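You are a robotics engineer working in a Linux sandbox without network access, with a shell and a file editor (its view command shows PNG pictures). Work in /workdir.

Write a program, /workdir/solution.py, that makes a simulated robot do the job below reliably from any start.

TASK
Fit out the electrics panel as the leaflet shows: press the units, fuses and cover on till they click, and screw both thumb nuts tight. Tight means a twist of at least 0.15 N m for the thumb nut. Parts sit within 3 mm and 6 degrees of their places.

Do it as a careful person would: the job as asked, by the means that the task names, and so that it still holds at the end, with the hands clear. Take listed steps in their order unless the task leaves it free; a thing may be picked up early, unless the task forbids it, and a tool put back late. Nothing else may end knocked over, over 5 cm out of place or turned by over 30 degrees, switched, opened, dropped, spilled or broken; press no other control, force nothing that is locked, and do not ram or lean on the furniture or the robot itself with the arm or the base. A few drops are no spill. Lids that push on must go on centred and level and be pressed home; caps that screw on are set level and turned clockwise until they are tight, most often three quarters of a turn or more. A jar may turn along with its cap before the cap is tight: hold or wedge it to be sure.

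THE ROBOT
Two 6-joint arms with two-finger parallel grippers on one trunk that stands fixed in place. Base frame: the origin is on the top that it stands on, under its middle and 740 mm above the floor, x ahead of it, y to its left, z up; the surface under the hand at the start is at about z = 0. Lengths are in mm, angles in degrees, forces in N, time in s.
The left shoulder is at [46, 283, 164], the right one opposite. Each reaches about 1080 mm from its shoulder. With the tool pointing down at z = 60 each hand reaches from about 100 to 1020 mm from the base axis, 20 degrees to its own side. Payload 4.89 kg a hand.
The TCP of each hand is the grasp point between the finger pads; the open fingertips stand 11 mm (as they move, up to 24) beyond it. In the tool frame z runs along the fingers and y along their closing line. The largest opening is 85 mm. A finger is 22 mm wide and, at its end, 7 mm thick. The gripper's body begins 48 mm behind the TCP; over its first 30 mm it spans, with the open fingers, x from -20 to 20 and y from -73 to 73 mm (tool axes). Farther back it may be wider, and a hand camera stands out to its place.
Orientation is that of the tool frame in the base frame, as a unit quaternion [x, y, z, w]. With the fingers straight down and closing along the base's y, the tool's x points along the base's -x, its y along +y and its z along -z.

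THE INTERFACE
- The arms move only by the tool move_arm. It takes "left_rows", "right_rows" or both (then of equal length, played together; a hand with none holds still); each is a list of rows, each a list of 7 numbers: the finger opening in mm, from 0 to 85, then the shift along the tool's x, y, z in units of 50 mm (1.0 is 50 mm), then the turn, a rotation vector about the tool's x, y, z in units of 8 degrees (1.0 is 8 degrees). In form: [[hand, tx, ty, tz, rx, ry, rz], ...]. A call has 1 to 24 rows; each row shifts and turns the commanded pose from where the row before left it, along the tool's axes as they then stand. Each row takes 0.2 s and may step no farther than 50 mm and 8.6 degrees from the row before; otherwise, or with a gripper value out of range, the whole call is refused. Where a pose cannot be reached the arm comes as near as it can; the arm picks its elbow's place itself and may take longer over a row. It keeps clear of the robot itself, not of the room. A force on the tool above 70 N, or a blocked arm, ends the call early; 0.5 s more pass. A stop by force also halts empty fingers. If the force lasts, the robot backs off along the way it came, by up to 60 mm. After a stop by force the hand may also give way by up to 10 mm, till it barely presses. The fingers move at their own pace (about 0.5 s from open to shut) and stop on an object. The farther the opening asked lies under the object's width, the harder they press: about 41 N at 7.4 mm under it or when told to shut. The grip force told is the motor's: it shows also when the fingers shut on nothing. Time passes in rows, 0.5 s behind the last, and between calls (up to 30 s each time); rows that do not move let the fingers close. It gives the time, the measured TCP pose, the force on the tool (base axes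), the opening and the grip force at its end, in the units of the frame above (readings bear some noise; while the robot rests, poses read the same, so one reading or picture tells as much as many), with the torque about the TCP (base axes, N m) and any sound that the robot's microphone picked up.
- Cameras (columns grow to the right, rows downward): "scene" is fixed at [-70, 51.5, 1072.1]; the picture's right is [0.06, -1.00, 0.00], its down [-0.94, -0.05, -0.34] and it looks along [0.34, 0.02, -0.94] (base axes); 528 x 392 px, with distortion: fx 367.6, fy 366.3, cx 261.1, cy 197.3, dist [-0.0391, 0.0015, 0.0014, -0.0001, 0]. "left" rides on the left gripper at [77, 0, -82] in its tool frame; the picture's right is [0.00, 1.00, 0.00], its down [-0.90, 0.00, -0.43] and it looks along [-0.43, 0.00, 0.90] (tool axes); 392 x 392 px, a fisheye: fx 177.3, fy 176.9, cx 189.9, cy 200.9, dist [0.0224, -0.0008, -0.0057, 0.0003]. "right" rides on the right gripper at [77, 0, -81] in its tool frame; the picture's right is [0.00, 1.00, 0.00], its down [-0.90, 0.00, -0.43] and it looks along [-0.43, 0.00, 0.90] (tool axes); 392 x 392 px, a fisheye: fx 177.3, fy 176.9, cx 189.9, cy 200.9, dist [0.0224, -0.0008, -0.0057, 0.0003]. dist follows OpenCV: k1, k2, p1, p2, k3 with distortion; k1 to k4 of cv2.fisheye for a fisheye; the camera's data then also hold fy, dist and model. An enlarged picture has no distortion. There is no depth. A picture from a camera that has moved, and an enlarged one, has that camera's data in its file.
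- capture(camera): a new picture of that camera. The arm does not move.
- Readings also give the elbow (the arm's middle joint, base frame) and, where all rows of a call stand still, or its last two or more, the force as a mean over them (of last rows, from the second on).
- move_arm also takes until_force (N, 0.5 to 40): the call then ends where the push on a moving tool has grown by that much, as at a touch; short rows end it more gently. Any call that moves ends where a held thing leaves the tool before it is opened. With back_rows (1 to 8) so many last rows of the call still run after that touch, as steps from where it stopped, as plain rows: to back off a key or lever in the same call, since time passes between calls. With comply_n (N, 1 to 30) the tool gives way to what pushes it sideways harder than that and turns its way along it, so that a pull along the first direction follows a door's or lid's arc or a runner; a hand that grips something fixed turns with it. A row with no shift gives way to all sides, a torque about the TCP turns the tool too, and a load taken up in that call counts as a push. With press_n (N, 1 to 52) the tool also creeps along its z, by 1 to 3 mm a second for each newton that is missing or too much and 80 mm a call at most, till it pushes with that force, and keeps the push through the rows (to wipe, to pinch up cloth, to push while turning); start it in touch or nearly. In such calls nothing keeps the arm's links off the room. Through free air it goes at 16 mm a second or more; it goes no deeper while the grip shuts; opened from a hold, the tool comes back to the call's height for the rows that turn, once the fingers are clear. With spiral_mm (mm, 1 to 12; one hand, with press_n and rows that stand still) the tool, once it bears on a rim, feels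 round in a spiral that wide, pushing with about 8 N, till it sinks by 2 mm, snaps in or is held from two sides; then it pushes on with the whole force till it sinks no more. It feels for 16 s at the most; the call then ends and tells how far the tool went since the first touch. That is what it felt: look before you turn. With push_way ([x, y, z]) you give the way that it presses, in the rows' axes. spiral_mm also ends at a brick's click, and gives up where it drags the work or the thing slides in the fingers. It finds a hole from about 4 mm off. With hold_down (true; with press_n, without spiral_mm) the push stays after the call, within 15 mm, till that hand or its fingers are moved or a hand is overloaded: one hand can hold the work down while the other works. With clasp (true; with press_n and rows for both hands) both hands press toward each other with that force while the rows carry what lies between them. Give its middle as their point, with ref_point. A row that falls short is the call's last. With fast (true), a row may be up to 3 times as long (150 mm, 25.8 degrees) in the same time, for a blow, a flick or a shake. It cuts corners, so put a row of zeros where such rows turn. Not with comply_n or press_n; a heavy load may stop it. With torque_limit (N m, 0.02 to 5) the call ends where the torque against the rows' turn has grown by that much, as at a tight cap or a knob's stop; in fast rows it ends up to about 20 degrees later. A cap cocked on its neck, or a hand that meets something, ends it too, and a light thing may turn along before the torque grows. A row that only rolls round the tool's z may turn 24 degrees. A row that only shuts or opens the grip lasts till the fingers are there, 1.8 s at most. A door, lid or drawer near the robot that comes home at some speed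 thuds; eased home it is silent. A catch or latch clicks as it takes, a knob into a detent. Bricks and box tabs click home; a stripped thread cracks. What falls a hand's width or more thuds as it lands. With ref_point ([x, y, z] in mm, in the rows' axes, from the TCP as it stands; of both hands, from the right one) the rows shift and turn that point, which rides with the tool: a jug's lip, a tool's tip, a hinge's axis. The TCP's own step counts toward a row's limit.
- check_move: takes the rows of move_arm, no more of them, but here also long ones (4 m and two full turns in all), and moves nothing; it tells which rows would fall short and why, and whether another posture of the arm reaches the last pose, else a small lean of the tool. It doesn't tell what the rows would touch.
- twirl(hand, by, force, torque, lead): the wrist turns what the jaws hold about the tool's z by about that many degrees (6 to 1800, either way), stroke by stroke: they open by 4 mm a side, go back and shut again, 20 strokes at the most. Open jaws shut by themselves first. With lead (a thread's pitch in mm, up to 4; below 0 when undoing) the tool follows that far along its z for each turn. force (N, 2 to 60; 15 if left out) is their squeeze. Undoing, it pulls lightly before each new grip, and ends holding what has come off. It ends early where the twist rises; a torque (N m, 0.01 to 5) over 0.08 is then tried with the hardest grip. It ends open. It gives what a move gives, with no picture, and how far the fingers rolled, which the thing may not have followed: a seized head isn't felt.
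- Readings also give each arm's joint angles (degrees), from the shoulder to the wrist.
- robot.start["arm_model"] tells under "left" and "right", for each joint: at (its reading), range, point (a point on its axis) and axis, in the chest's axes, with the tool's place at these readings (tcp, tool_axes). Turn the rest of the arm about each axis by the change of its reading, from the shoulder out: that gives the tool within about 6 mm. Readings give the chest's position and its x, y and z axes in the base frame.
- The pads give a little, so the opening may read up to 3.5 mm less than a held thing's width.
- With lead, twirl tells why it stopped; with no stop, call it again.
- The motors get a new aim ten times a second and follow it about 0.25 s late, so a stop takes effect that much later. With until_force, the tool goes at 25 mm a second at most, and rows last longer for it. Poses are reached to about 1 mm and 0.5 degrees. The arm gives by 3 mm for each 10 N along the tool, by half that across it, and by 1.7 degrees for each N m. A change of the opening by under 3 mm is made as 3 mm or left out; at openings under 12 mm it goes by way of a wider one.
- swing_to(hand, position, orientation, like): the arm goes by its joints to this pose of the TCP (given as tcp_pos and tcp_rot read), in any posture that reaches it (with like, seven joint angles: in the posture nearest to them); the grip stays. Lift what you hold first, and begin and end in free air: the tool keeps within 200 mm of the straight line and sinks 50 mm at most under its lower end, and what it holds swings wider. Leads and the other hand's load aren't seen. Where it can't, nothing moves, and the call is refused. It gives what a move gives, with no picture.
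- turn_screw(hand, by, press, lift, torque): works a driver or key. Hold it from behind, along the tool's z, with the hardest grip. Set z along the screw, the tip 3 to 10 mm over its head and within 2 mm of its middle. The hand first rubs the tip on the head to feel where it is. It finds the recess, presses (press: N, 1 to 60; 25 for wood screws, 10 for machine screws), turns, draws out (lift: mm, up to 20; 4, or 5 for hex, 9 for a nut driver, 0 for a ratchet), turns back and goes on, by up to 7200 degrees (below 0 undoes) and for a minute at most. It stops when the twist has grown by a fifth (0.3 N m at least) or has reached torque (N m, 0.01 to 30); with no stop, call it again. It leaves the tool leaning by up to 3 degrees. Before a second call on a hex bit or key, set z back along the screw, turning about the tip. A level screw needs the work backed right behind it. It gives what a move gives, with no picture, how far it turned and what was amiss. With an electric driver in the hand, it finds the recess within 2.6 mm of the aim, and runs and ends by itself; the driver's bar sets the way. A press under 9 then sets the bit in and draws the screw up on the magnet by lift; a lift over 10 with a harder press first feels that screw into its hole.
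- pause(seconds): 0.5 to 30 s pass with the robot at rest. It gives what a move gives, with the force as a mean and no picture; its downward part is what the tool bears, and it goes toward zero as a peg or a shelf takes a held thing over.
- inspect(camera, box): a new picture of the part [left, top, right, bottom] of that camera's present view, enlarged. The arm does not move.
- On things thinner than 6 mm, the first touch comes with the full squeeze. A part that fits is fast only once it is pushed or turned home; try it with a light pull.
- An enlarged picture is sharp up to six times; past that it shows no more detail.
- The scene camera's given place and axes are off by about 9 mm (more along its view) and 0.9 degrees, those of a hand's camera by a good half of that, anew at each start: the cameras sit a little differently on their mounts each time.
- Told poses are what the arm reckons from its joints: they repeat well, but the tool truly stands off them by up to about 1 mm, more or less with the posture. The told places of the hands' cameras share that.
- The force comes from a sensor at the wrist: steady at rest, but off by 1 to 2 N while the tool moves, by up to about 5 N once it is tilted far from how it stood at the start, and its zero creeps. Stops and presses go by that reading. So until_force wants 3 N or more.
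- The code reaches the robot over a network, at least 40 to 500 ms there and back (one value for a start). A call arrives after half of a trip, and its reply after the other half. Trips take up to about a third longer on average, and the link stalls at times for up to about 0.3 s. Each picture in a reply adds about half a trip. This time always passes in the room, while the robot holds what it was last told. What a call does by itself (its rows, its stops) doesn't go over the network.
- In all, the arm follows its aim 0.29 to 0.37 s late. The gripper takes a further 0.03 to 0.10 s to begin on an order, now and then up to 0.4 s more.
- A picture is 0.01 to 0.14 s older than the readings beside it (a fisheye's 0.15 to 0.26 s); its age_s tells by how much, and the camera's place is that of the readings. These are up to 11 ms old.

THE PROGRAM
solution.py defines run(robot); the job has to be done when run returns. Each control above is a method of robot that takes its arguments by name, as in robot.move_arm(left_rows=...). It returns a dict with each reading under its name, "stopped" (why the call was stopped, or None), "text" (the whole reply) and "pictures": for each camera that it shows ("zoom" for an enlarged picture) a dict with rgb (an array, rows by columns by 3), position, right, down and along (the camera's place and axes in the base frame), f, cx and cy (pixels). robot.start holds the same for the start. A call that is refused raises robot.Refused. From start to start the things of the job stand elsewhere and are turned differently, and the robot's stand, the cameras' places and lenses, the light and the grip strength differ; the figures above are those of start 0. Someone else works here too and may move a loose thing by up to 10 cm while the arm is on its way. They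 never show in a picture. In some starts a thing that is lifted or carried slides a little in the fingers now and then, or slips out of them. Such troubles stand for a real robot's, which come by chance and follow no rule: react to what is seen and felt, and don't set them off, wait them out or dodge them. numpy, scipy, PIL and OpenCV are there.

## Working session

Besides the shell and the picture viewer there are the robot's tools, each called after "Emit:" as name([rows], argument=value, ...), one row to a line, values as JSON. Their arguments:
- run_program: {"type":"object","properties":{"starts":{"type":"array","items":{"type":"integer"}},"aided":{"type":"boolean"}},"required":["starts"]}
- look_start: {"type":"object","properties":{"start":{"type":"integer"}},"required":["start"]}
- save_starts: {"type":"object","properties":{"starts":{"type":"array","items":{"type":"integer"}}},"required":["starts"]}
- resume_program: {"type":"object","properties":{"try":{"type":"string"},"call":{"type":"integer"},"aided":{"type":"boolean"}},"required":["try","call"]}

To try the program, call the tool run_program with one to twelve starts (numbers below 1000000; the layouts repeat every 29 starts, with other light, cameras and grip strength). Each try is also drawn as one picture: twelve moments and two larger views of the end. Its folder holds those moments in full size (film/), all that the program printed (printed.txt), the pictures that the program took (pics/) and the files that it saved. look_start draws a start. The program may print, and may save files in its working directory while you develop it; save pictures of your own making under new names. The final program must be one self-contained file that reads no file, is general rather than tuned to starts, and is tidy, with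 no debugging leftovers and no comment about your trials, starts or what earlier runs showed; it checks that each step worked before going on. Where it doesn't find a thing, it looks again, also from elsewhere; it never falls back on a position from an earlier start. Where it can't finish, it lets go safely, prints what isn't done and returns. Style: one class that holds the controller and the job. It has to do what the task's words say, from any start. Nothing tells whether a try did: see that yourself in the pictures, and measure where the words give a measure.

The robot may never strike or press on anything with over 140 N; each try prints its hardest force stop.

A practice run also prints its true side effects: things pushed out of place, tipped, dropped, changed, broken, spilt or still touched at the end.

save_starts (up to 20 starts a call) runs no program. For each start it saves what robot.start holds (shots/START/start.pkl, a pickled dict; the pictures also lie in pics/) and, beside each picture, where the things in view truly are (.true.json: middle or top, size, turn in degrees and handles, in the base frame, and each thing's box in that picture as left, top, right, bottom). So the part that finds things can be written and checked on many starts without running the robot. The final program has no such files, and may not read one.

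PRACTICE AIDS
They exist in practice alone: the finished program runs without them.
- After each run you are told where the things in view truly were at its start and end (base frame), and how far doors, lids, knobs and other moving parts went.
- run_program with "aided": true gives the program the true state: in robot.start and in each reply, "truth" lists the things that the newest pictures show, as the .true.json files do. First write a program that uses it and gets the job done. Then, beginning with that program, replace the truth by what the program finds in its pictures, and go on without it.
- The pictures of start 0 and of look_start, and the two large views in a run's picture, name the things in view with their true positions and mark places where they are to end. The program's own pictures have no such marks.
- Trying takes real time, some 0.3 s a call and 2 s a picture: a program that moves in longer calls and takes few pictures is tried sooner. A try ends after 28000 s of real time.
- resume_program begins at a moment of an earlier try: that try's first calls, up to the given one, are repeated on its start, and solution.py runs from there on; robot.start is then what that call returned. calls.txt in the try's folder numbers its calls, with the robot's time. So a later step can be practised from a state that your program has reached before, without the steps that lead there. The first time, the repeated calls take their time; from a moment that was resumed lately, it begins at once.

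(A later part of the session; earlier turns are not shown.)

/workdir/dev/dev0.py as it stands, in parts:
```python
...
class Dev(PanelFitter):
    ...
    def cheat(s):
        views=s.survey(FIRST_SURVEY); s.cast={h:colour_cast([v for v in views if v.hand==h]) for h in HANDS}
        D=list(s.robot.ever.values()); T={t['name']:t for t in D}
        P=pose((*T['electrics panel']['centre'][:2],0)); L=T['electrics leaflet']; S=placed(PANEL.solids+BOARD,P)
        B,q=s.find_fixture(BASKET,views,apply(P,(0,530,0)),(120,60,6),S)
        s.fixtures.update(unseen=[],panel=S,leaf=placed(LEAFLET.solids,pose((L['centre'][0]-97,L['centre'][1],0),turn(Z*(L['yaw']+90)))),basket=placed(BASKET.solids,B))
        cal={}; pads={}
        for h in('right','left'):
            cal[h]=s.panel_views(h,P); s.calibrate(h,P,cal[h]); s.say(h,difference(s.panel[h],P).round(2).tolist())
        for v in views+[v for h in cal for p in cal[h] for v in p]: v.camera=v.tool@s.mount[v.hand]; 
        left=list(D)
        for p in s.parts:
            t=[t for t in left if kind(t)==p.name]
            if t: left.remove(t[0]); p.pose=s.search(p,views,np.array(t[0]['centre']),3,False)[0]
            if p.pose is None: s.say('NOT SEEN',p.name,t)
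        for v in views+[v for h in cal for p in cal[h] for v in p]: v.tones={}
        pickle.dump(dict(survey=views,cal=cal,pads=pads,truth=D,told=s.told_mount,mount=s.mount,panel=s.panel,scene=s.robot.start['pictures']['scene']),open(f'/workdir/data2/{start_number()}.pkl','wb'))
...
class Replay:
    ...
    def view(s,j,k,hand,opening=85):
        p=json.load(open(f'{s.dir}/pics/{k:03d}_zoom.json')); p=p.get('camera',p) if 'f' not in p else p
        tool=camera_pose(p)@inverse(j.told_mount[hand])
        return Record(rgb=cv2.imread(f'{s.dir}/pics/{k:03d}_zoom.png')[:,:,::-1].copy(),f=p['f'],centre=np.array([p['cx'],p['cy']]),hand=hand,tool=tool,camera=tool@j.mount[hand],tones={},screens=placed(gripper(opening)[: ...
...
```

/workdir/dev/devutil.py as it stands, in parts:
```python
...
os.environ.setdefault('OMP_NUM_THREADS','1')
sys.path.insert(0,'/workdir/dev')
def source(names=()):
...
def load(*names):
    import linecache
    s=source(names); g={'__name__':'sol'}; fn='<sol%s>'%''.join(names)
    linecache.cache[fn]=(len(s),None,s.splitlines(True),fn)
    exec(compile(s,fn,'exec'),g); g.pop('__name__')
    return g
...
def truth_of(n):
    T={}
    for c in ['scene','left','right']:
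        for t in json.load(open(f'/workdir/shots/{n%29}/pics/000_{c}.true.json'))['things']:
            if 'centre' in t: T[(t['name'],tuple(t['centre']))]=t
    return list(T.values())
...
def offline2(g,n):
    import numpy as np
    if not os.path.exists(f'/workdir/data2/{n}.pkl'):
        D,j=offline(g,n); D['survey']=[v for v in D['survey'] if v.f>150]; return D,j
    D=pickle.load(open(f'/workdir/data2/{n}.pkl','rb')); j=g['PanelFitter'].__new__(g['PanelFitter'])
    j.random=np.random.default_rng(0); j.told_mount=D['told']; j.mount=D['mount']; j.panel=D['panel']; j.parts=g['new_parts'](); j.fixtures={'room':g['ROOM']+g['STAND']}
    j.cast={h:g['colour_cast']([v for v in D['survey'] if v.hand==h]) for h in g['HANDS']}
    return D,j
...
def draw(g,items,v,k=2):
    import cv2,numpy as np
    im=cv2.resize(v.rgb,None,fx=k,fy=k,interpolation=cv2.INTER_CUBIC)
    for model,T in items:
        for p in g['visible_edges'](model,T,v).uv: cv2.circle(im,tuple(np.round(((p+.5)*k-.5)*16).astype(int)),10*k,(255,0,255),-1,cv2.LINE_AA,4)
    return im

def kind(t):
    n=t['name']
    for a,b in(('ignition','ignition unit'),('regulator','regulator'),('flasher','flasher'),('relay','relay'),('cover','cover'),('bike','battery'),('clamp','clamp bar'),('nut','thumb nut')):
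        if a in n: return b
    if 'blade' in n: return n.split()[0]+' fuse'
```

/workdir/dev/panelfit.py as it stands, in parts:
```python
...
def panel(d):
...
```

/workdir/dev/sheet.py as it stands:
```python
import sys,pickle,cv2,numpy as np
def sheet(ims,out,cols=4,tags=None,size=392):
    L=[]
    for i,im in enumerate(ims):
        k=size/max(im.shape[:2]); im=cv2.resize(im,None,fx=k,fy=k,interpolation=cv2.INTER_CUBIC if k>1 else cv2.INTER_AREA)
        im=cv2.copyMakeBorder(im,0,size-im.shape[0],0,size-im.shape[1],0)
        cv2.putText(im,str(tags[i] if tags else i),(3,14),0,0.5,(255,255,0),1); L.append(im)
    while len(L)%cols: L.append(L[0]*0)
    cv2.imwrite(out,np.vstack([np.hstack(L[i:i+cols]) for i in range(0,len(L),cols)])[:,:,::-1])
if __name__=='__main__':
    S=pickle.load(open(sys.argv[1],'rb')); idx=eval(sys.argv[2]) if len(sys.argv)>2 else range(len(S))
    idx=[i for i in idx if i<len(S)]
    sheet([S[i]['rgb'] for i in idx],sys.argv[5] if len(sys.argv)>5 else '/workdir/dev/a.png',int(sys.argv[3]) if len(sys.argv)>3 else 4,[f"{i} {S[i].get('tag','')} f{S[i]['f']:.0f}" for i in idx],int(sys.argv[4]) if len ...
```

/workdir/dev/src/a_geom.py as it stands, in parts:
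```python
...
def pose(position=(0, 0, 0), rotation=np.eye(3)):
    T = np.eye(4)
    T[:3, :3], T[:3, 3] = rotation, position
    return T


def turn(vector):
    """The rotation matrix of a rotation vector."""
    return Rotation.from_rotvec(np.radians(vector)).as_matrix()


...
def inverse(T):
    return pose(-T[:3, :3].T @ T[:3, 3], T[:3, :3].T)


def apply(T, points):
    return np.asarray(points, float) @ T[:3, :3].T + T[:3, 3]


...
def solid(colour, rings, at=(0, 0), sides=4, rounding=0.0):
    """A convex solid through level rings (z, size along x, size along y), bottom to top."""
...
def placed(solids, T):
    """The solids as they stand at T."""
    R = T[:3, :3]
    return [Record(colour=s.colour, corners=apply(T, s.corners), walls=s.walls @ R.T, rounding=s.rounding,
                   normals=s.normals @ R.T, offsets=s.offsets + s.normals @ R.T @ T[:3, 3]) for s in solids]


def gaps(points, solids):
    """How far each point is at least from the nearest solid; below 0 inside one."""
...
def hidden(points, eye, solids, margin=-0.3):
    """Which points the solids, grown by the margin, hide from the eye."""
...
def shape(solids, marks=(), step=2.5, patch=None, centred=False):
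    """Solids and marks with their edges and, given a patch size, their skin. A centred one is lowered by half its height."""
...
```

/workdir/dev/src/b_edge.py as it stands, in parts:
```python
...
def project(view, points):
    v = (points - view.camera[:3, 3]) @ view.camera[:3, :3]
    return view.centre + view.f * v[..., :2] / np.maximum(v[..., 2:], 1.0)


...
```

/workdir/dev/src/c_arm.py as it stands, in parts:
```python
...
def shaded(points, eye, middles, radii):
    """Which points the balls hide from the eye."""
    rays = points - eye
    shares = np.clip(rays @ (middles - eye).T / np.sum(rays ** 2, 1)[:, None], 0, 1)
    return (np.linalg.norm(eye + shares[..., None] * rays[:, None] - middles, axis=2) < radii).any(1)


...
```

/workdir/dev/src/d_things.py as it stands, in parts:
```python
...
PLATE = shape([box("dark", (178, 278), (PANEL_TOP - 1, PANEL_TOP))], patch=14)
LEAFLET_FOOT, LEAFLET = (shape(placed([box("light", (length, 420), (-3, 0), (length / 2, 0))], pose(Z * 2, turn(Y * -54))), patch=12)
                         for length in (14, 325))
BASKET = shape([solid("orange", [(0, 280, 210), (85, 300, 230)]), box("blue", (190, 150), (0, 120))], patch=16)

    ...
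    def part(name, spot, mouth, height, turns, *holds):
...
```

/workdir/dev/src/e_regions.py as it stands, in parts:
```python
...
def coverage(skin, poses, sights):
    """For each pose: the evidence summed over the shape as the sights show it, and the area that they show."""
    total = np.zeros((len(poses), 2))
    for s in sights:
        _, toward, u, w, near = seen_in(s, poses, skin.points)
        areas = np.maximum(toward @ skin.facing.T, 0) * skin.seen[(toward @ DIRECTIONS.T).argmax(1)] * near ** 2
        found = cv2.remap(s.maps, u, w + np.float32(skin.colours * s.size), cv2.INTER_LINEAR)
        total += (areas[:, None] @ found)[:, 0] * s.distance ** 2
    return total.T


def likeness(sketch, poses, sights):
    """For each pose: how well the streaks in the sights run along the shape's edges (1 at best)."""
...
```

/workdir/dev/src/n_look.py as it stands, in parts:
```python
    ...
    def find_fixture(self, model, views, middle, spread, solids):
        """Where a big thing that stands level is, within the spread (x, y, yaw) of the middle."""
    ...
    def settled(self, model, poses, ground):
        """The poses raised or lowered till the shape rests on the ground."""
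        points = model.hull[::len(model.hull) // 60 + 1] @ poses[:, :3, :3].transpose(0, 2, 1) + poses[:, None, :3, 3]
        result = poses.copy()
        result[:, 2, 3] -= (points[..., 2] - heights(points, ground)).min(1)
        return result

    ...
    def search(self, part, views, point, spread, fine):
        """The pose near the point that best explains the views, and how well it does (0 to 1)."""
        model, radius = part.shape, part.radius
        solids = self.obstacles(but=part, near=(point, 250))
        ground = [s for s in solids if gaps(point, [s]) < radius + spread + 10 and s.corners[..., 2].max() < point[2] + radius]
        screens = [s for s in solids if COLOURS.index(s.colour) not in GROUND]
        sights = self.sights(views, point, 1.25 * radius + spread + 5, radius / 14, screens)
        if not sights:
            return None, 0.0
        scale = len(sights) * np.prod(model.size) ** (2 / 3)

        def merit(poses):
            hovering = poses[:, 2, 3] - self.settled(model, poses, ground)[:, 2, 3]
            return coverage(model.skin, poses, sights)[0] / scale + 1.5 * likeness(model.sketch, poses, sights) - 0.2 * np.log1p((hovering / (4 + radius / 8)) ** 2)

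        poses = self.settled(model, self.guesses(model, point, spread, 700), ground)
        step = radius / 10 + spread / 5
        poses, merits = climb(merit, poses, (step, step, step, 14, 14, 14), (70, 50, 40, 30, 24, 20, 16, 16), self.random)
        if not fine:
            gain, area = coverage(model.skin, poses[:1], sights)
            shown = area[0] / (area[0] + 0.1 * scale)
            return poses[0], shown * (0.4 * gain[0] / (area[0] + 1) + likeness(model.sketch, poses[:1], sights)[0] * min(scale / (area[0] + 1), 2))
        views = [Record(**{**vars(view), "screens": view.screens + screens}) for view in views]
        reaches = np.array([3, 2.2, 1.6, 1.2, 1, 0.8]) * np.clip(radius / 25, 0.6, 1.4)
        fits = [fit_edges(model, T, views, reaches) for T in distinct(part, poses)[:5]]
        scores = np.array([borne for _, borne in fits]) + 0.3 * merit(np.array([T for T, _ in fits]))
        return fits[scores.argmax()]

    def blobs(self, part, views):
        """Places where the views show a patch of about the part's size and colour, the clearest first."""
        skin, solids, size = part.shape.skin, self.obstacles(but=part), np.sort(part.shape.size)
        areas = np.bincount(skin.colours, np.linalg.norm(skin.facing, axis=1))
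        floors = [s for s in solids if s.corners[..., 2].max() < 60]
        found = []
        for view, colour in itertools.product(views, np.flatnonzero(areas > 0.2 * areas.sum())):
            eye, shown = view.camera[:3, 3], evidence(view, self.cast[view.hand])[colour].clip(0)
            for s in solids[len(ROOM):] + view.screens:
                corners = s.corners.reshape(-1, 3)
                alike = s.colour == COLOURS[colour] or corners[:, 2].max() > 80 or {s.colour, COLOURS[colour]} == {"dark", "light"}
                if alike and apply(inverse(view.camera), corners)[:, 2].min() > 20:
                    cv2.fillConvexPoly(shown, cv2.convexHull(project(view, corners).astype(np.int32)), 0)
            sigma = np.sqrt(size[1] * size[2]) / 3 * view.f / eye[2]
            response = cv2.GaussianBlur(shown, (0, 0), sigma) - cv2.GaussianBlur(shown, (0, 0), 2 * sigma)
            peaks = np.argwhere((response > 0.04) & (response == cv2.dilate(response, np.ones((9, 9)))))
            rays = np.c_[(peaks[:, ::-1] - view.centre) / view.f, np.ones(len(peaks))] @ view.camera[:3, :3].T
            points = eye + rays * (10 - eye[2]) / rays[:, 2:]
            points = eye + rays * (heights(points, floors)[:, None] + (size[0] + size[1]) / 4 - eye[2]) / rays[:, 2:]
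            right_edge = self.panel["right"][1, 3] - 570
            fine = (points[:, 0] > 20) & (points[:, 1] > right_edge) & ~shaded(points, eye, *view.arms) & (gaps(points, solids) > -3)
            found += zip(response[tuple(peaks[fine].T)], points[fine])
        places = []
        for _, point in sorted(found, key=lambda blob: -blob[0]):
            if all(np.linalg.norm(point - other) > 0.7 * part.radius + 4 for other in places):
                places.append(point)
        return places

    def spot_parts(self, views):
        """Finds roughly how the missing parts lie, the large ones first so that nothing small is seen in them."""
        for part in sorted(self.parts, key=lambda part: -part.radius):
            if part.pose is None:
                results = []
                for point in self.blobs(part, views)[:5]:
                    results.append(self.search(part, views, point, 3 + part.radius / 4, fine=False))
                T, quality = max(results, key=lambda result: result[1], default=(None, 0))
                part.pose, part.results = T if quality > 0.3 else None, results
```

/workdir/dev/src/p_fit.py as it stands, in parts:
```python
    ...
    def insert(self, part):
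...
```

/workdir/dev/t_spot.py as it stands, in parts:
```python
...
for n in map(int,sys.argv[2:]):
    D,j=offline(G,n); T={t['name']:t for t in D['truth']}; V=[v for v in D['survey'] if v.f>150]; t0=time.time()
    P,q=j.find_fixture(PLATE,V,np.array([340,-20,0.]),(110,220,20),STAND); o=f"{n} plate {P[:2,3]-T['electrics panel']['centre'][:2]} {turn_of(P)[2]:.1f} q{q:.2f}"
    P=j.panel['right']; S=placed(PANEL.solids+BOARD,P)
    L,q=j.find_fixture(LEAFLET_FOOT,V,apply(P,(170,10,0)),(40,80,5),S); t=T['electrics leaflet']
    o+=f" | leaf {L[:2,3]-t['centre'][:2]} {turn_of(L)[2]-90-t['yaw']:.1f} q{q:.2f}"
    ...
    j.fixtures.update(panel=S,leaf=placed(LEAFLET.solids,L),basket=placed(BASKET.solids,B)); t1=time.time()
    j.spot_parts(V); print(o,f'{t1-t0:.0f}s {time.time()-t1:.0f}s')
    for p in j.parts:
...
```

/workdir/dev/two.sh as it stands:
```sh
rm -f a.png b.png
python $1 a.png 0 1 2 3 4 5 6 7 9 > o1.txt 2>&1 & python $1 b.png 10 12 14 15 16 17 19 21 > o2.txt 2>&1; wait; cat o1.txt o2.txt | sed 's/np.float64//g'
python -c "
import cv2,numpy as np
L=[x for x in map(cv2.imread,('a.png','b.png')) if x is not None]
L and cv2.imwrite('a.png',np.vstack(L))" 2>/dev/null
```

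```bash
cd /workdir/dev; sed -i 's/D,j=offline(G,n)/D,j=offline2(G,n)/; s/(170,10,0)),(40,80,5)/(166,10,0)),(16,70,4)/' t_spot.py; sed -i "s/j.spot_parts(V); print(o,f'{t1-t0:.0f}s {time.time()-t1:.0f}s')/j.spot_parts(V); print(o)/" t_spot.py; time bash two.sh t_spot.py | cut -c1-200
python - <<'E'
import sys; sys.path.insert(0,'/workdir/dev')
from devutil import *
import numpy as np
R={}
for n in range(29):
    T=truth_of(n); P=[t for t in T if t['name']=='electrics panel'][0]['centre']
    for t in T:
        if kind(t): R.setdefault(kind(t),[]).append(np.subtract(t['centre'],[P[0],P[1],0]))
for k,v in R.items(): print(k,len(v),np.min(v,0).round(),np.max(v,0).round())
E
```

```text
0 plate [ 2.9 -0.3] -0.5 q1.85 | leaf [-95.1  -4.5] -0.8 q1.63 | bask [ 2.1 -2.7] 0.1 q0.74
   regulator [((1.14), 1011), ((0.42), 2), ((0.32), 554), ((0.3), 659), ((0.33), 610)] [[399.0, -291.0, 25.0]]
   green fuse [((0.43), 7), ((0.11), 484)] [[241.0, 440.0, 3.0]]
   clamp bar [((0.35), 410), ((0.04), 630), ((0.2), 126), ((0.27), 112), ((0.44), 538)] [[348.0, 317.0, 26.0]]
1 plate [ 0.6 -2.7] 0.4 q1.66 | leaf [-97.1   1.9] -0.3 q1.63 | bask [-1.4 -2.1] 0.1 q1.04
   regulator [((0.37), 593), ((0.46), 2), ((0.38), 611), ((0.39), 8), ((0.84), 159)] [[494.0, -256.0, 25.0]]
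   blue fuse [((0.53), 1), ((0.26), 348), ((0.41), 321), ((0.73), 381), ((0.28), 297)] [[174.0, 229.0, 3.0]]
   battery [((0.64), 3), ((0.65), 382), ((0.57), 394), ((0.54), 507), ((-0.1), 541)] [[476.0, 347.0, 58.0]]
   clamp bar [((0.2), 147), ((0.13), 142), ((0.07), 585), ((0.32), 28), ((0.33), 8)] [[348.0, 317.0, 26.0]]
2 plate [ 1.2 -0.1] 1.0 q1.88 | leaf [-96.4   1.6] 0.0 q1.78 | bask [ 1.3 -4.7] 0.3 q0.84
   ignition unit [((0.08), 143), ((0.38), 473), ((0.38), 490), ((0.39), 474), ((0.35), 497)] [[467.0, -237.0, 38.0]]
   regulator [((0.4), 2), ((0.85), 564), ((0.38), 485), ((0.37), 591), ((1.05), 1041)] [[340.0, -326.0, 25.0]]
   battery [((0.64), 420), ((0.56), 2), ((0.06), 601), ((0.31), 502), ((0.27), 83)] [[439.0, 243.0, 58.0]]
   clamp bar [((0.06), 558), ((0.23), 76), ((0.37), 448), ((0.19), 495), ((0.37), 475)] [[348.0, 217.0, 26.0]]
3 plate [-0.3  3. ] 2.6 q1.35 | leaf [-95.3   0.5] -0.3 q1.47 | bask [-0.  -1.4] 0.2 q0.77
   ignition unit [((0.16), 63), ((1.01), 8), ((0.46), 429), ((0.4), 412), ((-0.1), 548)] [[438.0, -370.0, 39.0]]
   regulator [((0.24), 530), ((0.32), 629), ((0.38), 10), ((0.29), 569), ((0.42), 956)] [[514.0, -437.0, 21.0]]
   flasher [((0.57), 777), ((0.19), 151), ((0.34), 362), ((0.32), 765), ((0.31), 182)] [[349.0, -509.0, 27.0]]
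   blue fuse [((0.44), 3), ((0.09), 315), ((-0.26), 194), ((0.05), 522), ((0.44), 510)] [[290.0, 139.0, 15.0]]
   yellow fuse [((0.22), 3), ((0.4), 156), ((0.17), 125)] [[217.0, -199.0, 15.0]]
   green fuse [((0.29), 1), ((0.03), 330), ((0.3), 365), ((0.14), 363)] [[166.0, 91.0, 3.0]]
   cover [((0.14), 160), ((0.68), 8), ((0.56), 11), ((0.27), 576), ((0.45), 216)] [[233.0, -410.0, 25.0]]
   battery [((0.59), 7), ((0.54), 11), ((0.16), 58), ((0.5), 416), ((0.43), 472)] [[434.0, 143.0, 58.0]]
   clamp bar [((0.12), 96), ((0.37), 10), ((0.5), 66), ((0.35), 468), ((0.02), 576)] [[348.0, 117.0, 26.0]]
   thumb nut [((0.11), 656), ((0.39), 702), ((0.48), 1032), ((0.72), 608)] [[248.0, 237.0, 11.0], [142.0, 236.0, 7.0]]
4 plate [-1.9  1.6] 0.9 q1.83 | leaf [-97.6   2.3] -0.7 q1.78 | bask [ 3.3 -3.8] -0.6 q0.79
   regulator [((0.58), 8), ((0.98), 1060), ((0.25), 1132), ((-0.17), 684), ((0.48), 1008)] [[516.0, -389.0, 20.0]]
   clamp bar [((0.23), 435), ((0.13), 632), ((0.31), 14), ((0.11), 80), ((0.34), 14)] [[348.0, 217.0, 26.0]]
   thumb nut [((0.81), 3), ((0.83), 857), ((0.41), 586), ((0.39), 468), ((0.39), 480)] [[205.0, 125.0, 19.0], [128.0, 186.0, 7.0]]
5 plate [-0.6 -1.9] 0.7 q1.70 | leaf [-96.    3.3] -0.1 q1.33 | bask [-0.5 -1.7] 0.5 q0.53
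   regulator [((0.47), 3), ((0.61), 114), ((-0.21), 667), ((0.19), 653), ((0.23), 96)] [[521.0, -255.0, 18.0]]
   clamp bar [((0.16), 145), ((0.18), 146), ((0.36), 11), ((0.44), 18), ((0.28), 556)] [[348.0, 317.0, 26.0]]
6 plate [ 0.7 -0. ] 0.5 q1.81 | leaf [-98.   -1.5] -0.4 q1.67 | bask [ 4.6 -3.9] 0.2 q0.73
   regulator [((0.99), 1011), ((-0.03), 699), ((0.39), 999), ((0.45), 243), ((0.5), 4)] [[409.0, -368.0, 34.0]]
   flasher [((0.29), 697), ((0.28), 570), ((0.49), 281), ((0.63), 496), ((0.06), 366)] [[611.0, -334.0, 15.0]]
   thumb nut [((0.63), 1), ((0.83), 802), ((0.25), 652), ((0.4), 783), ((0.52), 767)] [[167.0, 213.0, 7.0], [152.0, 6.0, 7.0]]
7 plate [0.7 1.1] 0.4 q1.70 | leaf [-96.8   2.3] -0.2 q1.42 | bask [ 1.1 -0.8] -1.3 q0.82
   ignition unit [((0.76), 2), ((0.14), 83), ((0.17), 586), ((1.09), 349), ((0.32), 407)] [[393.0, -245.0, 24.0]]
   regulator [((0.36), 2), ((0.3), 1068), ((0.47), 1057), ((0.01), 237), ((0.39), 1065)] [[432.0, -377.0, 21.0]]
9 plate [ 2.2 -1.2] 0.5 q1.61 | leaf [-95.6  -1.9] -0.3 q1.70 | bask [ 1.5 -6.4] -1.8 q0.84
   ignition unit [((0.67), 1), ((0.11), 117), ((0.22), 392), ((0.74), 434), ((-0.09), 177)] [[437.0, -245.0, 24.0]]
   regulator [((-0.21), 744), ((0.66), 960), ((0.44), 993), ((0.38), 175), ((0.28), 617)] [[461.0, -342.0, 21.0]]
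   blue fuse [((0.43), 3), ((0.16), 317), ((0.35), 538), ((0.42), 517), ((0.6), 530)] [[209.0, 232.0, 15.0]]
   battery [((0.57), 10), ((0.55), 420), ((0.52), 5), ((0.01), 497), ((0.51), 463)] [[429.0, 243.0, 58.0]]
   thumb nut [((0.8), 1), ((0.76), 3), ((0.69), 4), ((0.91), 638), ((0.46), 360)] [[185.0, 31.0, 19.0], [180.0, 320.0, 19.0]]
{'ignition unit': ((0.62), (0.76), (1.09)), 'regulator': ((0.36), (0.42), (1.14)), 'flasher': ((0.44), (0.64), (0.63)), 'relay': ((0.66), (0.72), (0.55)), 'red fuse': ((0.36), (0.49), (0.27)), 'blue f
10 plate [2.1 1.9] 1.0 q1.86 | leaf [-96.3  -1.9] -1.0 q1.55 | bask [ 3.9 -4.9] -1.2 q0.87
   regulator [((0.34), 1072), ((0.21), 593), ((0.35), 688), ((0.34), 610), ((1.14), 1077)] [[464.0, -405.0, 25.0]]
   blue fuse [((0.49), 3), ((0.44), 695), ((0.11), 465), ((0.51), 669), ((-0.27), 658)] [[164.0, 355.0, 3.0]]
   yellow fuse [((0.34), 1), ((0.36), 142)] [[235.0, -59.0, 15.0]]
   green fuse [((0.3), 0), ((0.13), 192), ((0.2), 190)] [[155.0, -119.0, 3.0]]
   clamp bar [((0.16), 113), ((0.41), 488), ((0.33), 12), ((0.4), 440), ((0.32), 9)] [[348.0, 217.0, 26.0]]
12 plate [ 0.9 -0.9] -1.0 q1.94 | leaf [-97.2  -3.4] -0.3 q1.67 | bask [ 0.4 -3.2] -0.2 q1.07
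   regulator [((1.05), 983), ((0.45), 579), ((0.4), 5), ((-0.02), 677), ((0.46), 156)] [[507.0, -306.0, 22.0]]
   battery [((0.91), 475), ((0.6), 6), ((0.14), 441), ((0.6), 1), ((0.26), 376)] [[512.0, 281.0, 56.0]]
14 plate [ 1.4 -0.4] 0.7 q1.73 | leaf [-95.4  -0.5] -0.4 q1.76 | bask [ 3.6 -3.8] -0.5 q0.50
   regulator [((0.5), 353), ((0.29), 668), ((0.31), 705), ((0.33), 596), ((0.36), 1125)] [[357.0, -435.0, 18.0]]
   yellow fuse [((0.27), 0), ((0.33), 153), ((0.15), 140), ((0.35), 154), ((0.14), 120)] [[221.0, -131.0, 15.0]]
   battery [((0.76), 449), ((0.69), 3), ((0.06), 563), ((0.25), 119)] [[441.0, 276.0, 58.0]]
   clamp bar [((0.06), 109), ((0.3), 488), ((0.43), 478), ((0.38), 7), ((0.26), 13)] [[348.0, 217.0, 26.0]]
15 plate [ 0.3 -0.8] 0.4 q1.83 | leaf [-96.3  -1.8] -0.4 q1.75 | bask [ 5.  -2.1] 0.0 q0.99
   regulator [((0.41), 1), ((0.4), 1052), ((0.48), 1107), ((0.31), 1037), ((-0.0), 703)] [[425.0, -408.0, 25.0]]
16 plate [0.5 1.5] 1.2 q1.76 | leaf [-95.2   2.8] -0.5 q1.66 | bask [ 3.7 -0.9] -1.3 q0.67
   ignition unit [((0.74), 3), ((0.02), 103), ((0.79), 443), ((0.11), 364), ((0.66), 265)] [[435.0, -217.0, 24.0]]
   regulator [((0.49), 4), ((0.22), 522), ((0.65), 123), ((-0.04), 661), ((0.32), 627)] [[465.0, -284.0, 18.0]]
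   blue fuse [((0.45), 4), ((0.44), 601), ((0.31), 636), ((0.51), 601), ((0.3), 645)] [[222.0, 369.0, 15.0]]
   battery [((0.65), 6), ((0.09), 525), ((0.59), 549), ((0.18), 247), ((0.16), 242)] [[520.0, 326.0, 23.0]]
   clamp bar [((0.43), 537), ((0.37), 224), ((0.35), 569), ((0.42), 14), ((0.32), 214)] [[298.0, 267.0, 26.0]]
17 plate [ 0.9 -1.1] -0.1 q1.74 | leaf [-96.9   0.7] -0.4 q1.62 | bask [ 1.4 -4.3] 0.1 q1.06
   ignition unit [((0.75), 4), ((0.15), 91), ((0.35), 391), ((0.37), 450), ((0.99), 409)] [[399.0, -234.0, 24.0]]
   regulator [((0.43), 2), ((0.26), 1030), ((0.41), 1062), ((0.8), 1039), ((0.2), 541)] [[394.0, -380.0, 25.0]]
   blue fuse [((0.37), 3), ((0.38), 514), ((0.37), 543), ((0.38), 540), ((0.4), 531)] [[167.0, 242.0, 3.0]]
   yellow fuse [((0.3), 1), ((0.13), 163)] [[210.0, -136.0, 15.0]]
   clamp bar [((-0.02), 600), ((0.42), 10), ((0.33), 6), ((0.37), 6), ((0.31), 477)] [[348.0, 217.0, 26.0]]
19 plate [ 0.7 -0.1] -0.0 q1.70 | leaf [-96.   -0.1] -0.6 q1.58 | bask [ 0.5 -1.7] 2.9 q1.04
   regulator [((0.61), 622), ((0.29), 533), ((0.31), 642), ((0.25), 663), ((0.3), 596)] [[438.0, -265.0, 35.0]]
   battery [((0.55), 8), ((-0.01), 528), ((0.6), 5), ((0.71), 348), ((0.51), 348)] [[520.0, 380.0, 54.0]]
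   clamp bar [((0.21), 145), ((0.34), 11), ((0.32), 16), ((0.39), 528), ((0.35), 456)] [[348.0, 317.0, 26.0]]
21 plate [ 0.1 -1.6] 0.5 q1.83 | leaf [-97.6  -3.6] -0.9 q1.68 | bask [-1.2 -2.8] 0.0 q0.81
   regulator [((0.51), 2), ((-0.0), 731), ((0.4), 603), ((0.55), 240), ((0.52), 541)] [[378.0, -240.0, 25.0]]
   flasher [((0.59), 819), ((0.31), 244), ((0.68), 8), ((0.17), 191), ((0.31), 535)] [[554.0, -298.0, 15.0]]
   battery [((0.72), 8), ((0.02), 495), ((-0.0), 275), ((0.55), 12), ((-0.01), 574)] [[435.0, 350.0, 58.0]]
   clamp bar [((0.55), 10), ((0.05), 554), ((0.0), 384), ((0.42), 16), ((0.4), 3)] [[348.0, 317.0, 26.0]]
{'ignition unit': ((0.72), (0.74), (0.99)), 'regulator': ((0.4), (0.43), (1.14)), 'flasher': ((0.51), (0.7), (0.69)), 'relay': ((0.59), (0.72), (0.69)), 'red fuse': ((0.44), (0.52), (0.48)), 'blue fus
real	2m39.894s
user	5m5.619s
sys	0m1.904s
Traceback (most recent call last):
  File "<stdin>", line 6, in <module>
IndexError: list index out of range
```

```bash
cd /workdir/dev; python - <<'E'
import sys; sys.path.insert(0,'/workdir/dev')
from devutil import *
import numpy as np
R={}
for n in range(29):
    T=truth_of(n); P=[t for t in T if t['name']=='electrics panel']
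    if not P: print(n,'no panel'); continue
    P=P[0]['centre']
    for t in T:
        if kind(t): R.setdefault(kind(t),[]).append(np.subtract(t['centre'],[P[0],P[1],0]))
for k,v in R.items(): print(k,len(v),np.min(v,0).round(),np.max(v,0).round())
E
python - <<'E'
import re
p='/workdir/dev/src/e_regions.py'; s=open(p).read()
s=s.replace('''    """For each pose: the evidence summed over the shape as the sights show it, and the area that they show."""
    total = np.zeros((len(poses), 2))''','''    """For each pose: the evidence summed over the shape as the sights show it, the area shown and the whole area."""
    total = np.zeros((len(poses), 3))''')
s=s.replace('''total += (areas[:, None] @ found)[:, 0] * s.distance ** 2''','''total += np.c_[(areas[:, None] @ found)[:, 0], areas.sum(1)] * s.distance ** 2''')
open(p,'w').write(s)
p='/workdir/dev/src/n_look.py'; s=open(p).read()
old=s[s.index("            gain, area = coverage(model.skin, poses[:1], sights)"):s.index("        views = [Record(**{**vars(view), \"screens\"")]
s=s.replace(old,'''            gain, shown, whole = coverage(model.skin, poses[:1], sights)[:, 0]
            self.dbg=(gain/(shown+1),likeness(model.sketch, poses[:1], sights)[0]*whole/(shown+1),shown/whole*len(sights))
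            return poses[0], (0.5 * gain + likeness(model.sketch, poses[:1], sights)[0] * whole) / (shown + 0.5 * whole / len(sights))
''')
old=s[s.index("            right_edge = self.panel"):s.index("            found += zip(")]
s=s.replace(old,'''            fine = self.in_work_area(points) & ~shaded(points, eye, *view.arms) & (gaps(points, solids) > -3)
            fine &= ~hidden(points, eye, self.fixtures["basket"] + self.fixtures["leaflet"], 3.0)
''')
s=s.replace('''    def blobs(self''','''    def in_work_area(self, points):
        """Which points lie on the mat and within the robot's reach, not behind the basket or the leaflet."""
        x, y, _ = apply(inverse(self.panel["right"]), points).T
        return (points[:, 0] > 20) & (y > -540) & (y < 560) & (x < np.where(np.abs(y) < 140, 185, 330))

    def blobs(self''')
s=s.replace("results.append(self.search(part, views, point, 3 + part.radius / 4, fine=False))","results.append(self.search(part, views, point, 3 + part.radius / 4, fine=False)+(self.dbg,))")
s=s.replace("T, quality = max(results, key=lambda result: result[1], default=(None, 0))","T, quality = max(results, key=lambda result: result[1], default=(None, 0))[:2]")
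open(p,'w').write(s)
E
cat > t_spot.py <<'E'
from devutil import *
from sheet import sheet
G=load(); globals().update(G); np.set_printoptions(suppress=True,precision=1,linewidth=200); ims=[]; Q={}
for n in map(int,sys.argv[2:]):
    D,j=offline2(G,n); T={t['name']:t for t in D['truth']}; V=[v for v in D['survey'] if v.f>150]; t0=time.time()
    P=j.panel['right']; S=placed(PANEL.solids+BOARD,P)
    L,q=j.find_fixture(LEAFLET_FOOT,V,apply(P,(166,10,0)),(16,70,4),S)
    B,q=j.find_fixture(BASKET,V,apply(P,(0,530,0)),(120,60,6),S)
    j.fixtures.update(panel=S,leaflet=placed(LEAFLET.solids,L),basket=placed(BASKET.solids,B)); t1=time.time()
    j.spot_parts(V)
    for p in j.parts:
        ts=[t for t in D['truth'] if kind(t)==p.name]; dist=lambda T:min(np.linalg.norm(T[:3,3]-t['centre']) for t in ts)
        R=[(round(q,2),round(dist(T))) for T,q,_ in p.results if T is not None]
        Q.setdefault(p.name,[[],[]]); [Q[p.name][int(dist(T)>p.radius*.6)].append((n,q,*d,*(T[:3,3]-P[:3,3]))) for T,q,d in p.results if T is not None]
        if p.pose is None or dist(p.pose)>max(6,p.radius*.4):
            print(n,p.name,*[f'{a}/{b}' for a,b in R],*[np.subtract(t['centre'],P[:3,3]).round() for t in ts],p.pose is not None and (p.pose[:3,3]-P[:3,3]).round())
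            if p.pose is not None:
                v=min(V,key=lambda v:np.abs(project(v,p.pose[:3,3])-196).max()); im=draw(G,[(p.shape,p.pose)],v); u=(project(v,p.pose[:3,3])*2).astype(int).clip(100,684); ims.append((im[u[1]-100:u[1]+100,u[0]-100:u[0]+100],f'{n} {p.name}'))
pickle.dump(Q,open(sys.argv[1]+'.pk','wb'))
if ims: sheet([a for a,b in ims],sys.argv[1],8,[b for a,b in ims],size=170)
E
time bash two.sh t_spot.py | cut -c1-200
```

```text
5 no panel
16 no panel
21 no panel
28 no panel
battery 25 [ 51. 220.  54.] [164. 349.  58.]
clamp bar 25 [-15. 262.  26.] [-15. 262.  26.]
thumb nut 50 [-235.  -65.    7.] [-68. 401.  19.]
red fuse 25 [-257.  -22.    3.] [-87. 356.  15.]
blue fuse 23 [-225.    0.    3.] [-73. 413.  15.]
yellow fuse 23 [-253.  -91.    3.] [-53. 414.  15.]
green fuse 25 [-256.  -74.    3.] [-64. 385.  15.]
cover 25 [-239. -265.   13.] [ -83. -153.   25.]
ignition unit 25 [  -4. -286.   20.] [ 150. -174.   39.]
regulator 25 [ -25. -390.   18.] [ 153. -281.   35.]
relay 25 [ -64. -272.   26.] [ 125. -177.   32.]
flasher 25 [ -58. -501.   15.] [ 248. -264.   29.]
0 green fuse 0.46/8 -0.02/488 [-123.  387.    3.] [-116.  387.    8.]
0 thumb nut 0.7/2 0.32/447 0.78/431 0.34/441 0.59/428 [-193.  206.    7.] [-225.   38.    7.] [  95. -251.   23.]
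1 regulator 0.63/2 0.52/8 0.86/160 0.28/537 0.09/705 [ 131. -310.   25.] [ 233. -186.   25.]
1 flasher 0.56/92 0.24/396 0.26/489 1.08/136 0.74/2 [ -35. -361.   27.] [  38. -247.   33.]
1 relay 0.95/2 0.37/315 0.32/395 1.22/72 1.67/83 [ -31. -266.   26.] [  33. -214.   33.]
2 regulator 0.54/2 0.43/300 -0.29/505 -0.16/509 0.65/598 [ -24. -280.   25.] [ -9. 317.  40.]
2 relay 0.26/589 0.31/174 0.93/2 1.22/164 0.38/75 [ -53. -199.   26.] [ 110. -177.   32.]
3 relay 0.85/4 0.31/674 0.88/61 0.4/652 1.42/79 [  13. -253.   26.] [  74. -203.   41.]
4 regulator 0.52/7 -0.15/689 0.58/184 0.07/511 0.21/576 [ 154. -345.   20.] [ 248. -187.   26.]
4 yellow fuse 0.73/2 0.15/452 0.78/111 [-52. 397.   3.] [ -7. 297.  26.]
5 red fuse 0.51/1 0.51/410 0.02/451 [-149.   76.   15.] [167. 337.   9.]
6 regulator 0.0/706 0.36/235 0.55/6 0.42/526 0.72/569 [  46. -322.   34.] [ -9. 244.  38.]
7 thumb nut 0.77/3 0.18/553 0.49/540 0.78/560 0.4/407 [-185.  361.   11.] [-206.  266.    7.] [  52. -230.   22.]
9 regulator -0.17/727 0.4/178 0.5/3 0.58/545 0.4/599 [ 147. -296.   21.] [301. 227.  27.]
9 blue fuse 0.58/2 0.2/317 0.37/506 0.27/283 1.11/525 [-105.  278.   15.] [  94. -208.   21.]
10 regulator 0.59/237 0.2/582 0.59/602 0.46/2 [ 100. -359.   25.] [ 261. -185.   27.]
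10 red fuse 0.63/2 0.65/341 0.33/383 [-218.  105.    3.] [ 93. -28.  45.]
10 blue fuse 0.64/3 0.1/466 1.22/694 -0.38/673 0.33/732 [-200.  401.    3.] [ 104. -222.   44.]
12 regulator 0.56/8 -0.0/663 0.56/157 0.34/652 0.44/522 [ 144. -311.   22.] [ 251. -197.   26.]
14 regulator 0.61/345 0.36/714 0.22/71 0.4/1 0.54/708 [  -7. -390.   18.] [ 239. -148.   21.]
14 blue fuse 0.61/2 0.17/479 -0.03/806 0.35/264 0.68/266 [-206.  413.    3.] [ 55. 365.  25.]
15 regulator 0.59/3 -0.0/707 0.6/264 0.28/570 0.36/621 [  61. -362.   25.] [ 263. -192.   24.]
15 blue fuse 0.86/1 0.97/362 0.14/191 0.68/393 0.49/388 [-153.  113.   15.] [   8. -210.   24.]
16 blue fuse 0.64/3 0.15/399 0.1/401 0.48/610 0.72/589 [-92. 363.  15.] [ 108. -191.   24.]
19 regulator 0.91/201 0.56/6 0.24/646 0.35/537 -0.16/549 [  75. -321.   35.] [ 229. -192.   26.]
19 thumb nut 0.97/1 0.95/2 1.07/458 0.61/543 0.38/280 [-134.  400.    7.] [-224.  129.    7.] [  63. -227.   23.]
21 relay 0.83/2 0.48/702 0.28/407 0.92/95 [ 124. -250.   26.] [ 110. -156.   33.]
21 blue fuse 0.64/3 0.84/467 -0.04/234 0.12/328 0.61/203 [-97. 286.  15.] [  61. -153.   35.]
21 thumb nut 0.72/409 0.6/2 0.66/420 0.71/420 [-150.   60.   19.] [-176.  383.   12.] [ 128. -241.   20.]
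real	2m35.208s
user	4m47.887s
sys	0m1.961s
```

View /workdir/dev/a.png

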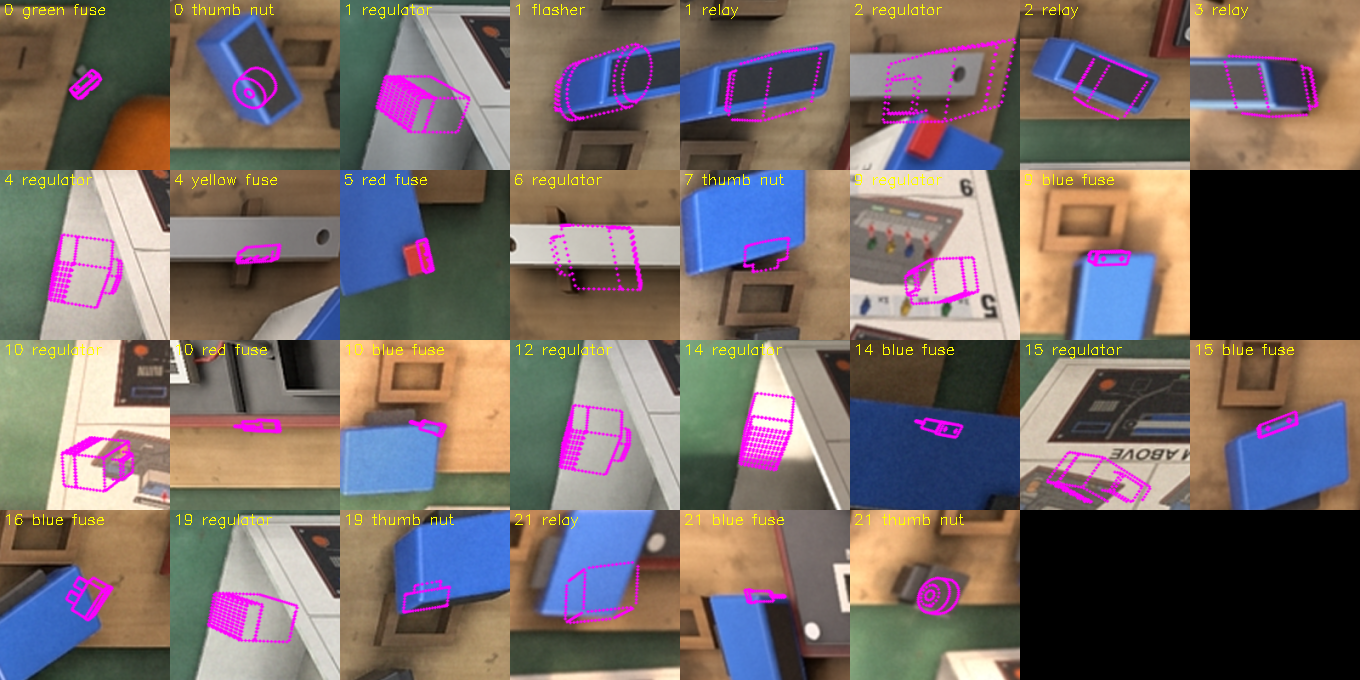

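```bash
cd /workdir/dev; cat > t_q.py <<'E'
import pickle,numpy as np
np.set_printoptions(suppress=True,precision=2,linewidth=200)
A,B=[pickle.load(open(f'{c}.png.pk','rb')) for c in 'ab']
for k in A:
    t,f=[np.array(A[k][i]+B[k][i]).reshape(-1,8) for i in (0,1)]
    f=f[f[:,1]>0.45]
    print(f'{k:14s}',len(t),'true min',t[:,1:5].min(0),'med',np.median(t[:,1:5],0),'| false',len(f),np.median(f[:,1:5],0) if len(f) else '')
E
python t_q.py
```

```text
ignition unit  19 true min [0.83 0.5  0.62 2.87] med [1.06 0.77 0.81 3.35] | false 0 
regulator      18 true min [ 0.4  -0.29  0.41  2.  ] med [0.55 0.26 0.55 3.52] | false 18 [0.58 0.64 0.63 0.93]
flasher        25 true min [0.44 0.07 0.4  2.  ] med [0.7  0.33 0.61 3.92] | false 9 [0.49 0.1  0.5  2.98]
relay          17 true min [0.74 0.48 0.57 2.54] med [0.89 0.69 0.63 3.91] | false 16 [0.6  0.15 0.55 1.5 ]
red fuse       17 true min [0.49 0.4  0.39 2.  ] med [0.67 0.54 0.56 2.  ] | false 2 [ 0.58 -0.57  1.81  0.4 ]
blue fuse      17 true min [0.58 0.5  0.4  1.89] med [0.67 0.58 0.54 2.  ] | false 26 [ 0.63 -0.51  1.43  0.5 ]
yellow fuse    17 true min [0.38 0.03 0.36 1.  ] med [0.65 0.51 0.56 2.  ] | false 1 [ 0.78 -0.84  1.88  0.55]
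green fuse     16 true min [0.41 0.14 0.38 1.86] med [0.59 0.39 0.54 2.  ] | false 1 [0.46 0.74 0.22 1.79]
cover          30 true min [0.75 0.52 0.6  1.69] med [0.86 0.68 0.73 2.  ] | false 8 [0.47 0.09 0.65 0.94]
battery        33 true min [ 0.03 -0.03  0.02  1.88] med [0.83 0.53 0.7  3.16] | false 14 [0.53 0.42 0.97 0.45]
clamp bar      32 true min [ 0.47 -0.26  0.64  3.55] med [0.85 0.34 0.77 4.62] | false 20 [0.55 0.34 0.57 1.98]
thumb nut      54 true min [0.59 0.56 0.41 1.  ] med [0.86 0.77 0.69 2.  ] | false 70 [0.58 0.55 0.44 2.48]
```

```bash
cd /workdir/dev; python - <<'E'
p='/workdir/dev/src/d_things.py'; s=open(p).read()
old=s[s.index("LEAFLET_FOOT, LEAFLET ="):s.index("BASKET =")]
s=s.replace(old,'''LEAFLET = [solid("light", [(0, 384, 420), (263, 2, 420)], (191, 0))]
LEAFLET_FOOT = shape(placed([box("light", (14, 420), (-3, 0), (7, 0))], pose(Z * 2, turn(Y * -54))), patch=12)
''')
open(p,'w').write(s)
p='/workdir/dev/src/n_look.py'; s=open(p).read()
old=s[s.index("            gain, shown, whole = coverage"):s.index("        views = [Record(**{**vars(view), \"screens\"")]
s=s.replace(old,'''            gain, shown, whole = coverage(model.skin, poses[:1], sights)[:, 0]
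            sunk = np.mean(gaps(apply(poses[0], model.skin.points), screens) < 0)
            self.dbg=(gain/whole,likeness(model.sketch, poses[:1], sights)[0],shown/whole,len(sights),sunk,poses[0,2,3]-self.settled(model, poses[:1], ground)[0,2,3],gaps(poses[0,:3,3],screens))
            return poses[0], 0.6 * gain / whole + likeness(model.sketch, poses[:1], sights)[0] - sunk
''')
open(p,'w').write(s)
E
sed -i 's/placed(LEAFLET.solids,/placed(LEAFLET,/; s/leaf=placed/leaflet=placed/' t_spot.py dev0.py
sed -i 's/reshape(-1,8)/reshape(-1,12)/; s/1:5/1:9/g; s/f\[:,1\]>0.45/f[:,1]>0.4/' t_q.py
time bash two.sh t_spot.py | cut -c1-200; python t_q.py
```

```text
0 green fuse 0.59/8 -0.1/488 [-123.  387.    3.] [-116.  387.    8.]
9 regulator -0.0/749 0.42/16 -0.12/603 0.02/523 0.0/639 [ 147. -296.   21.] [ 149. -289.   35.]
16 clamp bar 0.45/225 0.6/16 0.84/197 0.18/566 0.76/16 [-16. 261.  26.] [172. 317.  43.]
ignition unit  19 true min [ 0.93  0.45  0.57  0.75  3.    0.   -7.99 25.33] med [ 1.1   0.64  0.72  0.89  4.    0.   -0.4  48.89] | false 0 
regulator      18 true min [ 0.31 -0.07  0.32  0.66  2.    0.   -3.08 43.63] med [ 0.58  0.23  0.49  0.95  4.    0.   -1.14 77.68] | false 0 
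flasher        30 true min [ 0.35  0.05  0.3   0.64  2.    0.   -4.04 39.86] med [ 0.68  0.27  0.55  0.93  4.    0.   -0.5  76.46] | false 3 [ 0.6   0.14  0.49  0.99  2.    0.   -3.98 48.51]
relay          17 true min [ 0.67  0.36  0.45  0.64  3.    0.   -2.33 36.2 ] med [ 0.92  0.6   0.58  0.92  5.    0.   -0.93 58.13] | false 13 [ 0.51  0.08  0.46  1.    2.    0.   -0.02 47.1 ]
red fuse       17 true min [ 0.65  0.4   0.39  0.84  2.    0.   -2.83 21.97] med [ 0.88  0.53  0.56  1.    2.    0.   -0.62 78.52] | false 1 [ 0.56  0.08  0.52  0.6   1.    0.   -1.41 12.55]
blue fuse      17 true min [ 0.74  0.46  0.4   0.79  2.    0.   -1.73 30.38] med [ 0.85  0.57  0.54  1.    2.    0.   -0.23 50.12] | false 2 [0.64 0.32 0.49 0.44 1.   0.04 0.27 6.95]
yellow fuse    17 true min [ 0.48  0.03  0.36  0.77  1.    0.   -2.32 18.11] med [ 0.8   0.51  0.55  1.    2.    0.   -0.53 46.54] | false 0 
green fuse     16 true min [ 0.53  0.14  0.37  0.79  2.    0.   -1.69 17.88] med [ 0.72  0.37  0.5   1.    2.    0.   -0.55 64.9 ] | false 1 [ 0.59  0.66  0.2   0.89  2.    0.    0.73 40.83]
cover          30 true min [ 0.69  0.42  0.41  0.64  2.    0.   -7.51 37.38] med [  1.05   0.62   0.67   0.99   2.     0.    -2.83 112.05] | false 1 [ 0.58 -0.02  0.59  0.98  3.    0.   -4.31 74.31]
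battery        33 true min [  0.02  -0.03   0.02   0.49   2.     0.   -23.23  28.91] med [ 0.8   0.42  0.55  0.81  4.    0.   -1.51 80.41] | false 0 
clamp bar      34 true min [ 0.35 -0.19  0.47  0.65  4.    0.   -7.31 96.38] med [  0.78   0.28   0.62   0.79   6.     0.     1.47 115.57] | false 13 [ 0.5   0.18  0.42  0.76  4.    0.    0.83 99.53]
thumb nut      53 true min [ 0.71  0.43  0.42  0.64  1.    0.   -1.98 23.96] med [ 1.09  0.74  0.67  1.    2.    0.   -0.67 50.63] | false 16 [ 0.64  0.43  0.44  0.97  2.    0.   -0.16 12.45]
real	2m31.320s
user	4m46.353s
sys	0m1.596s
```

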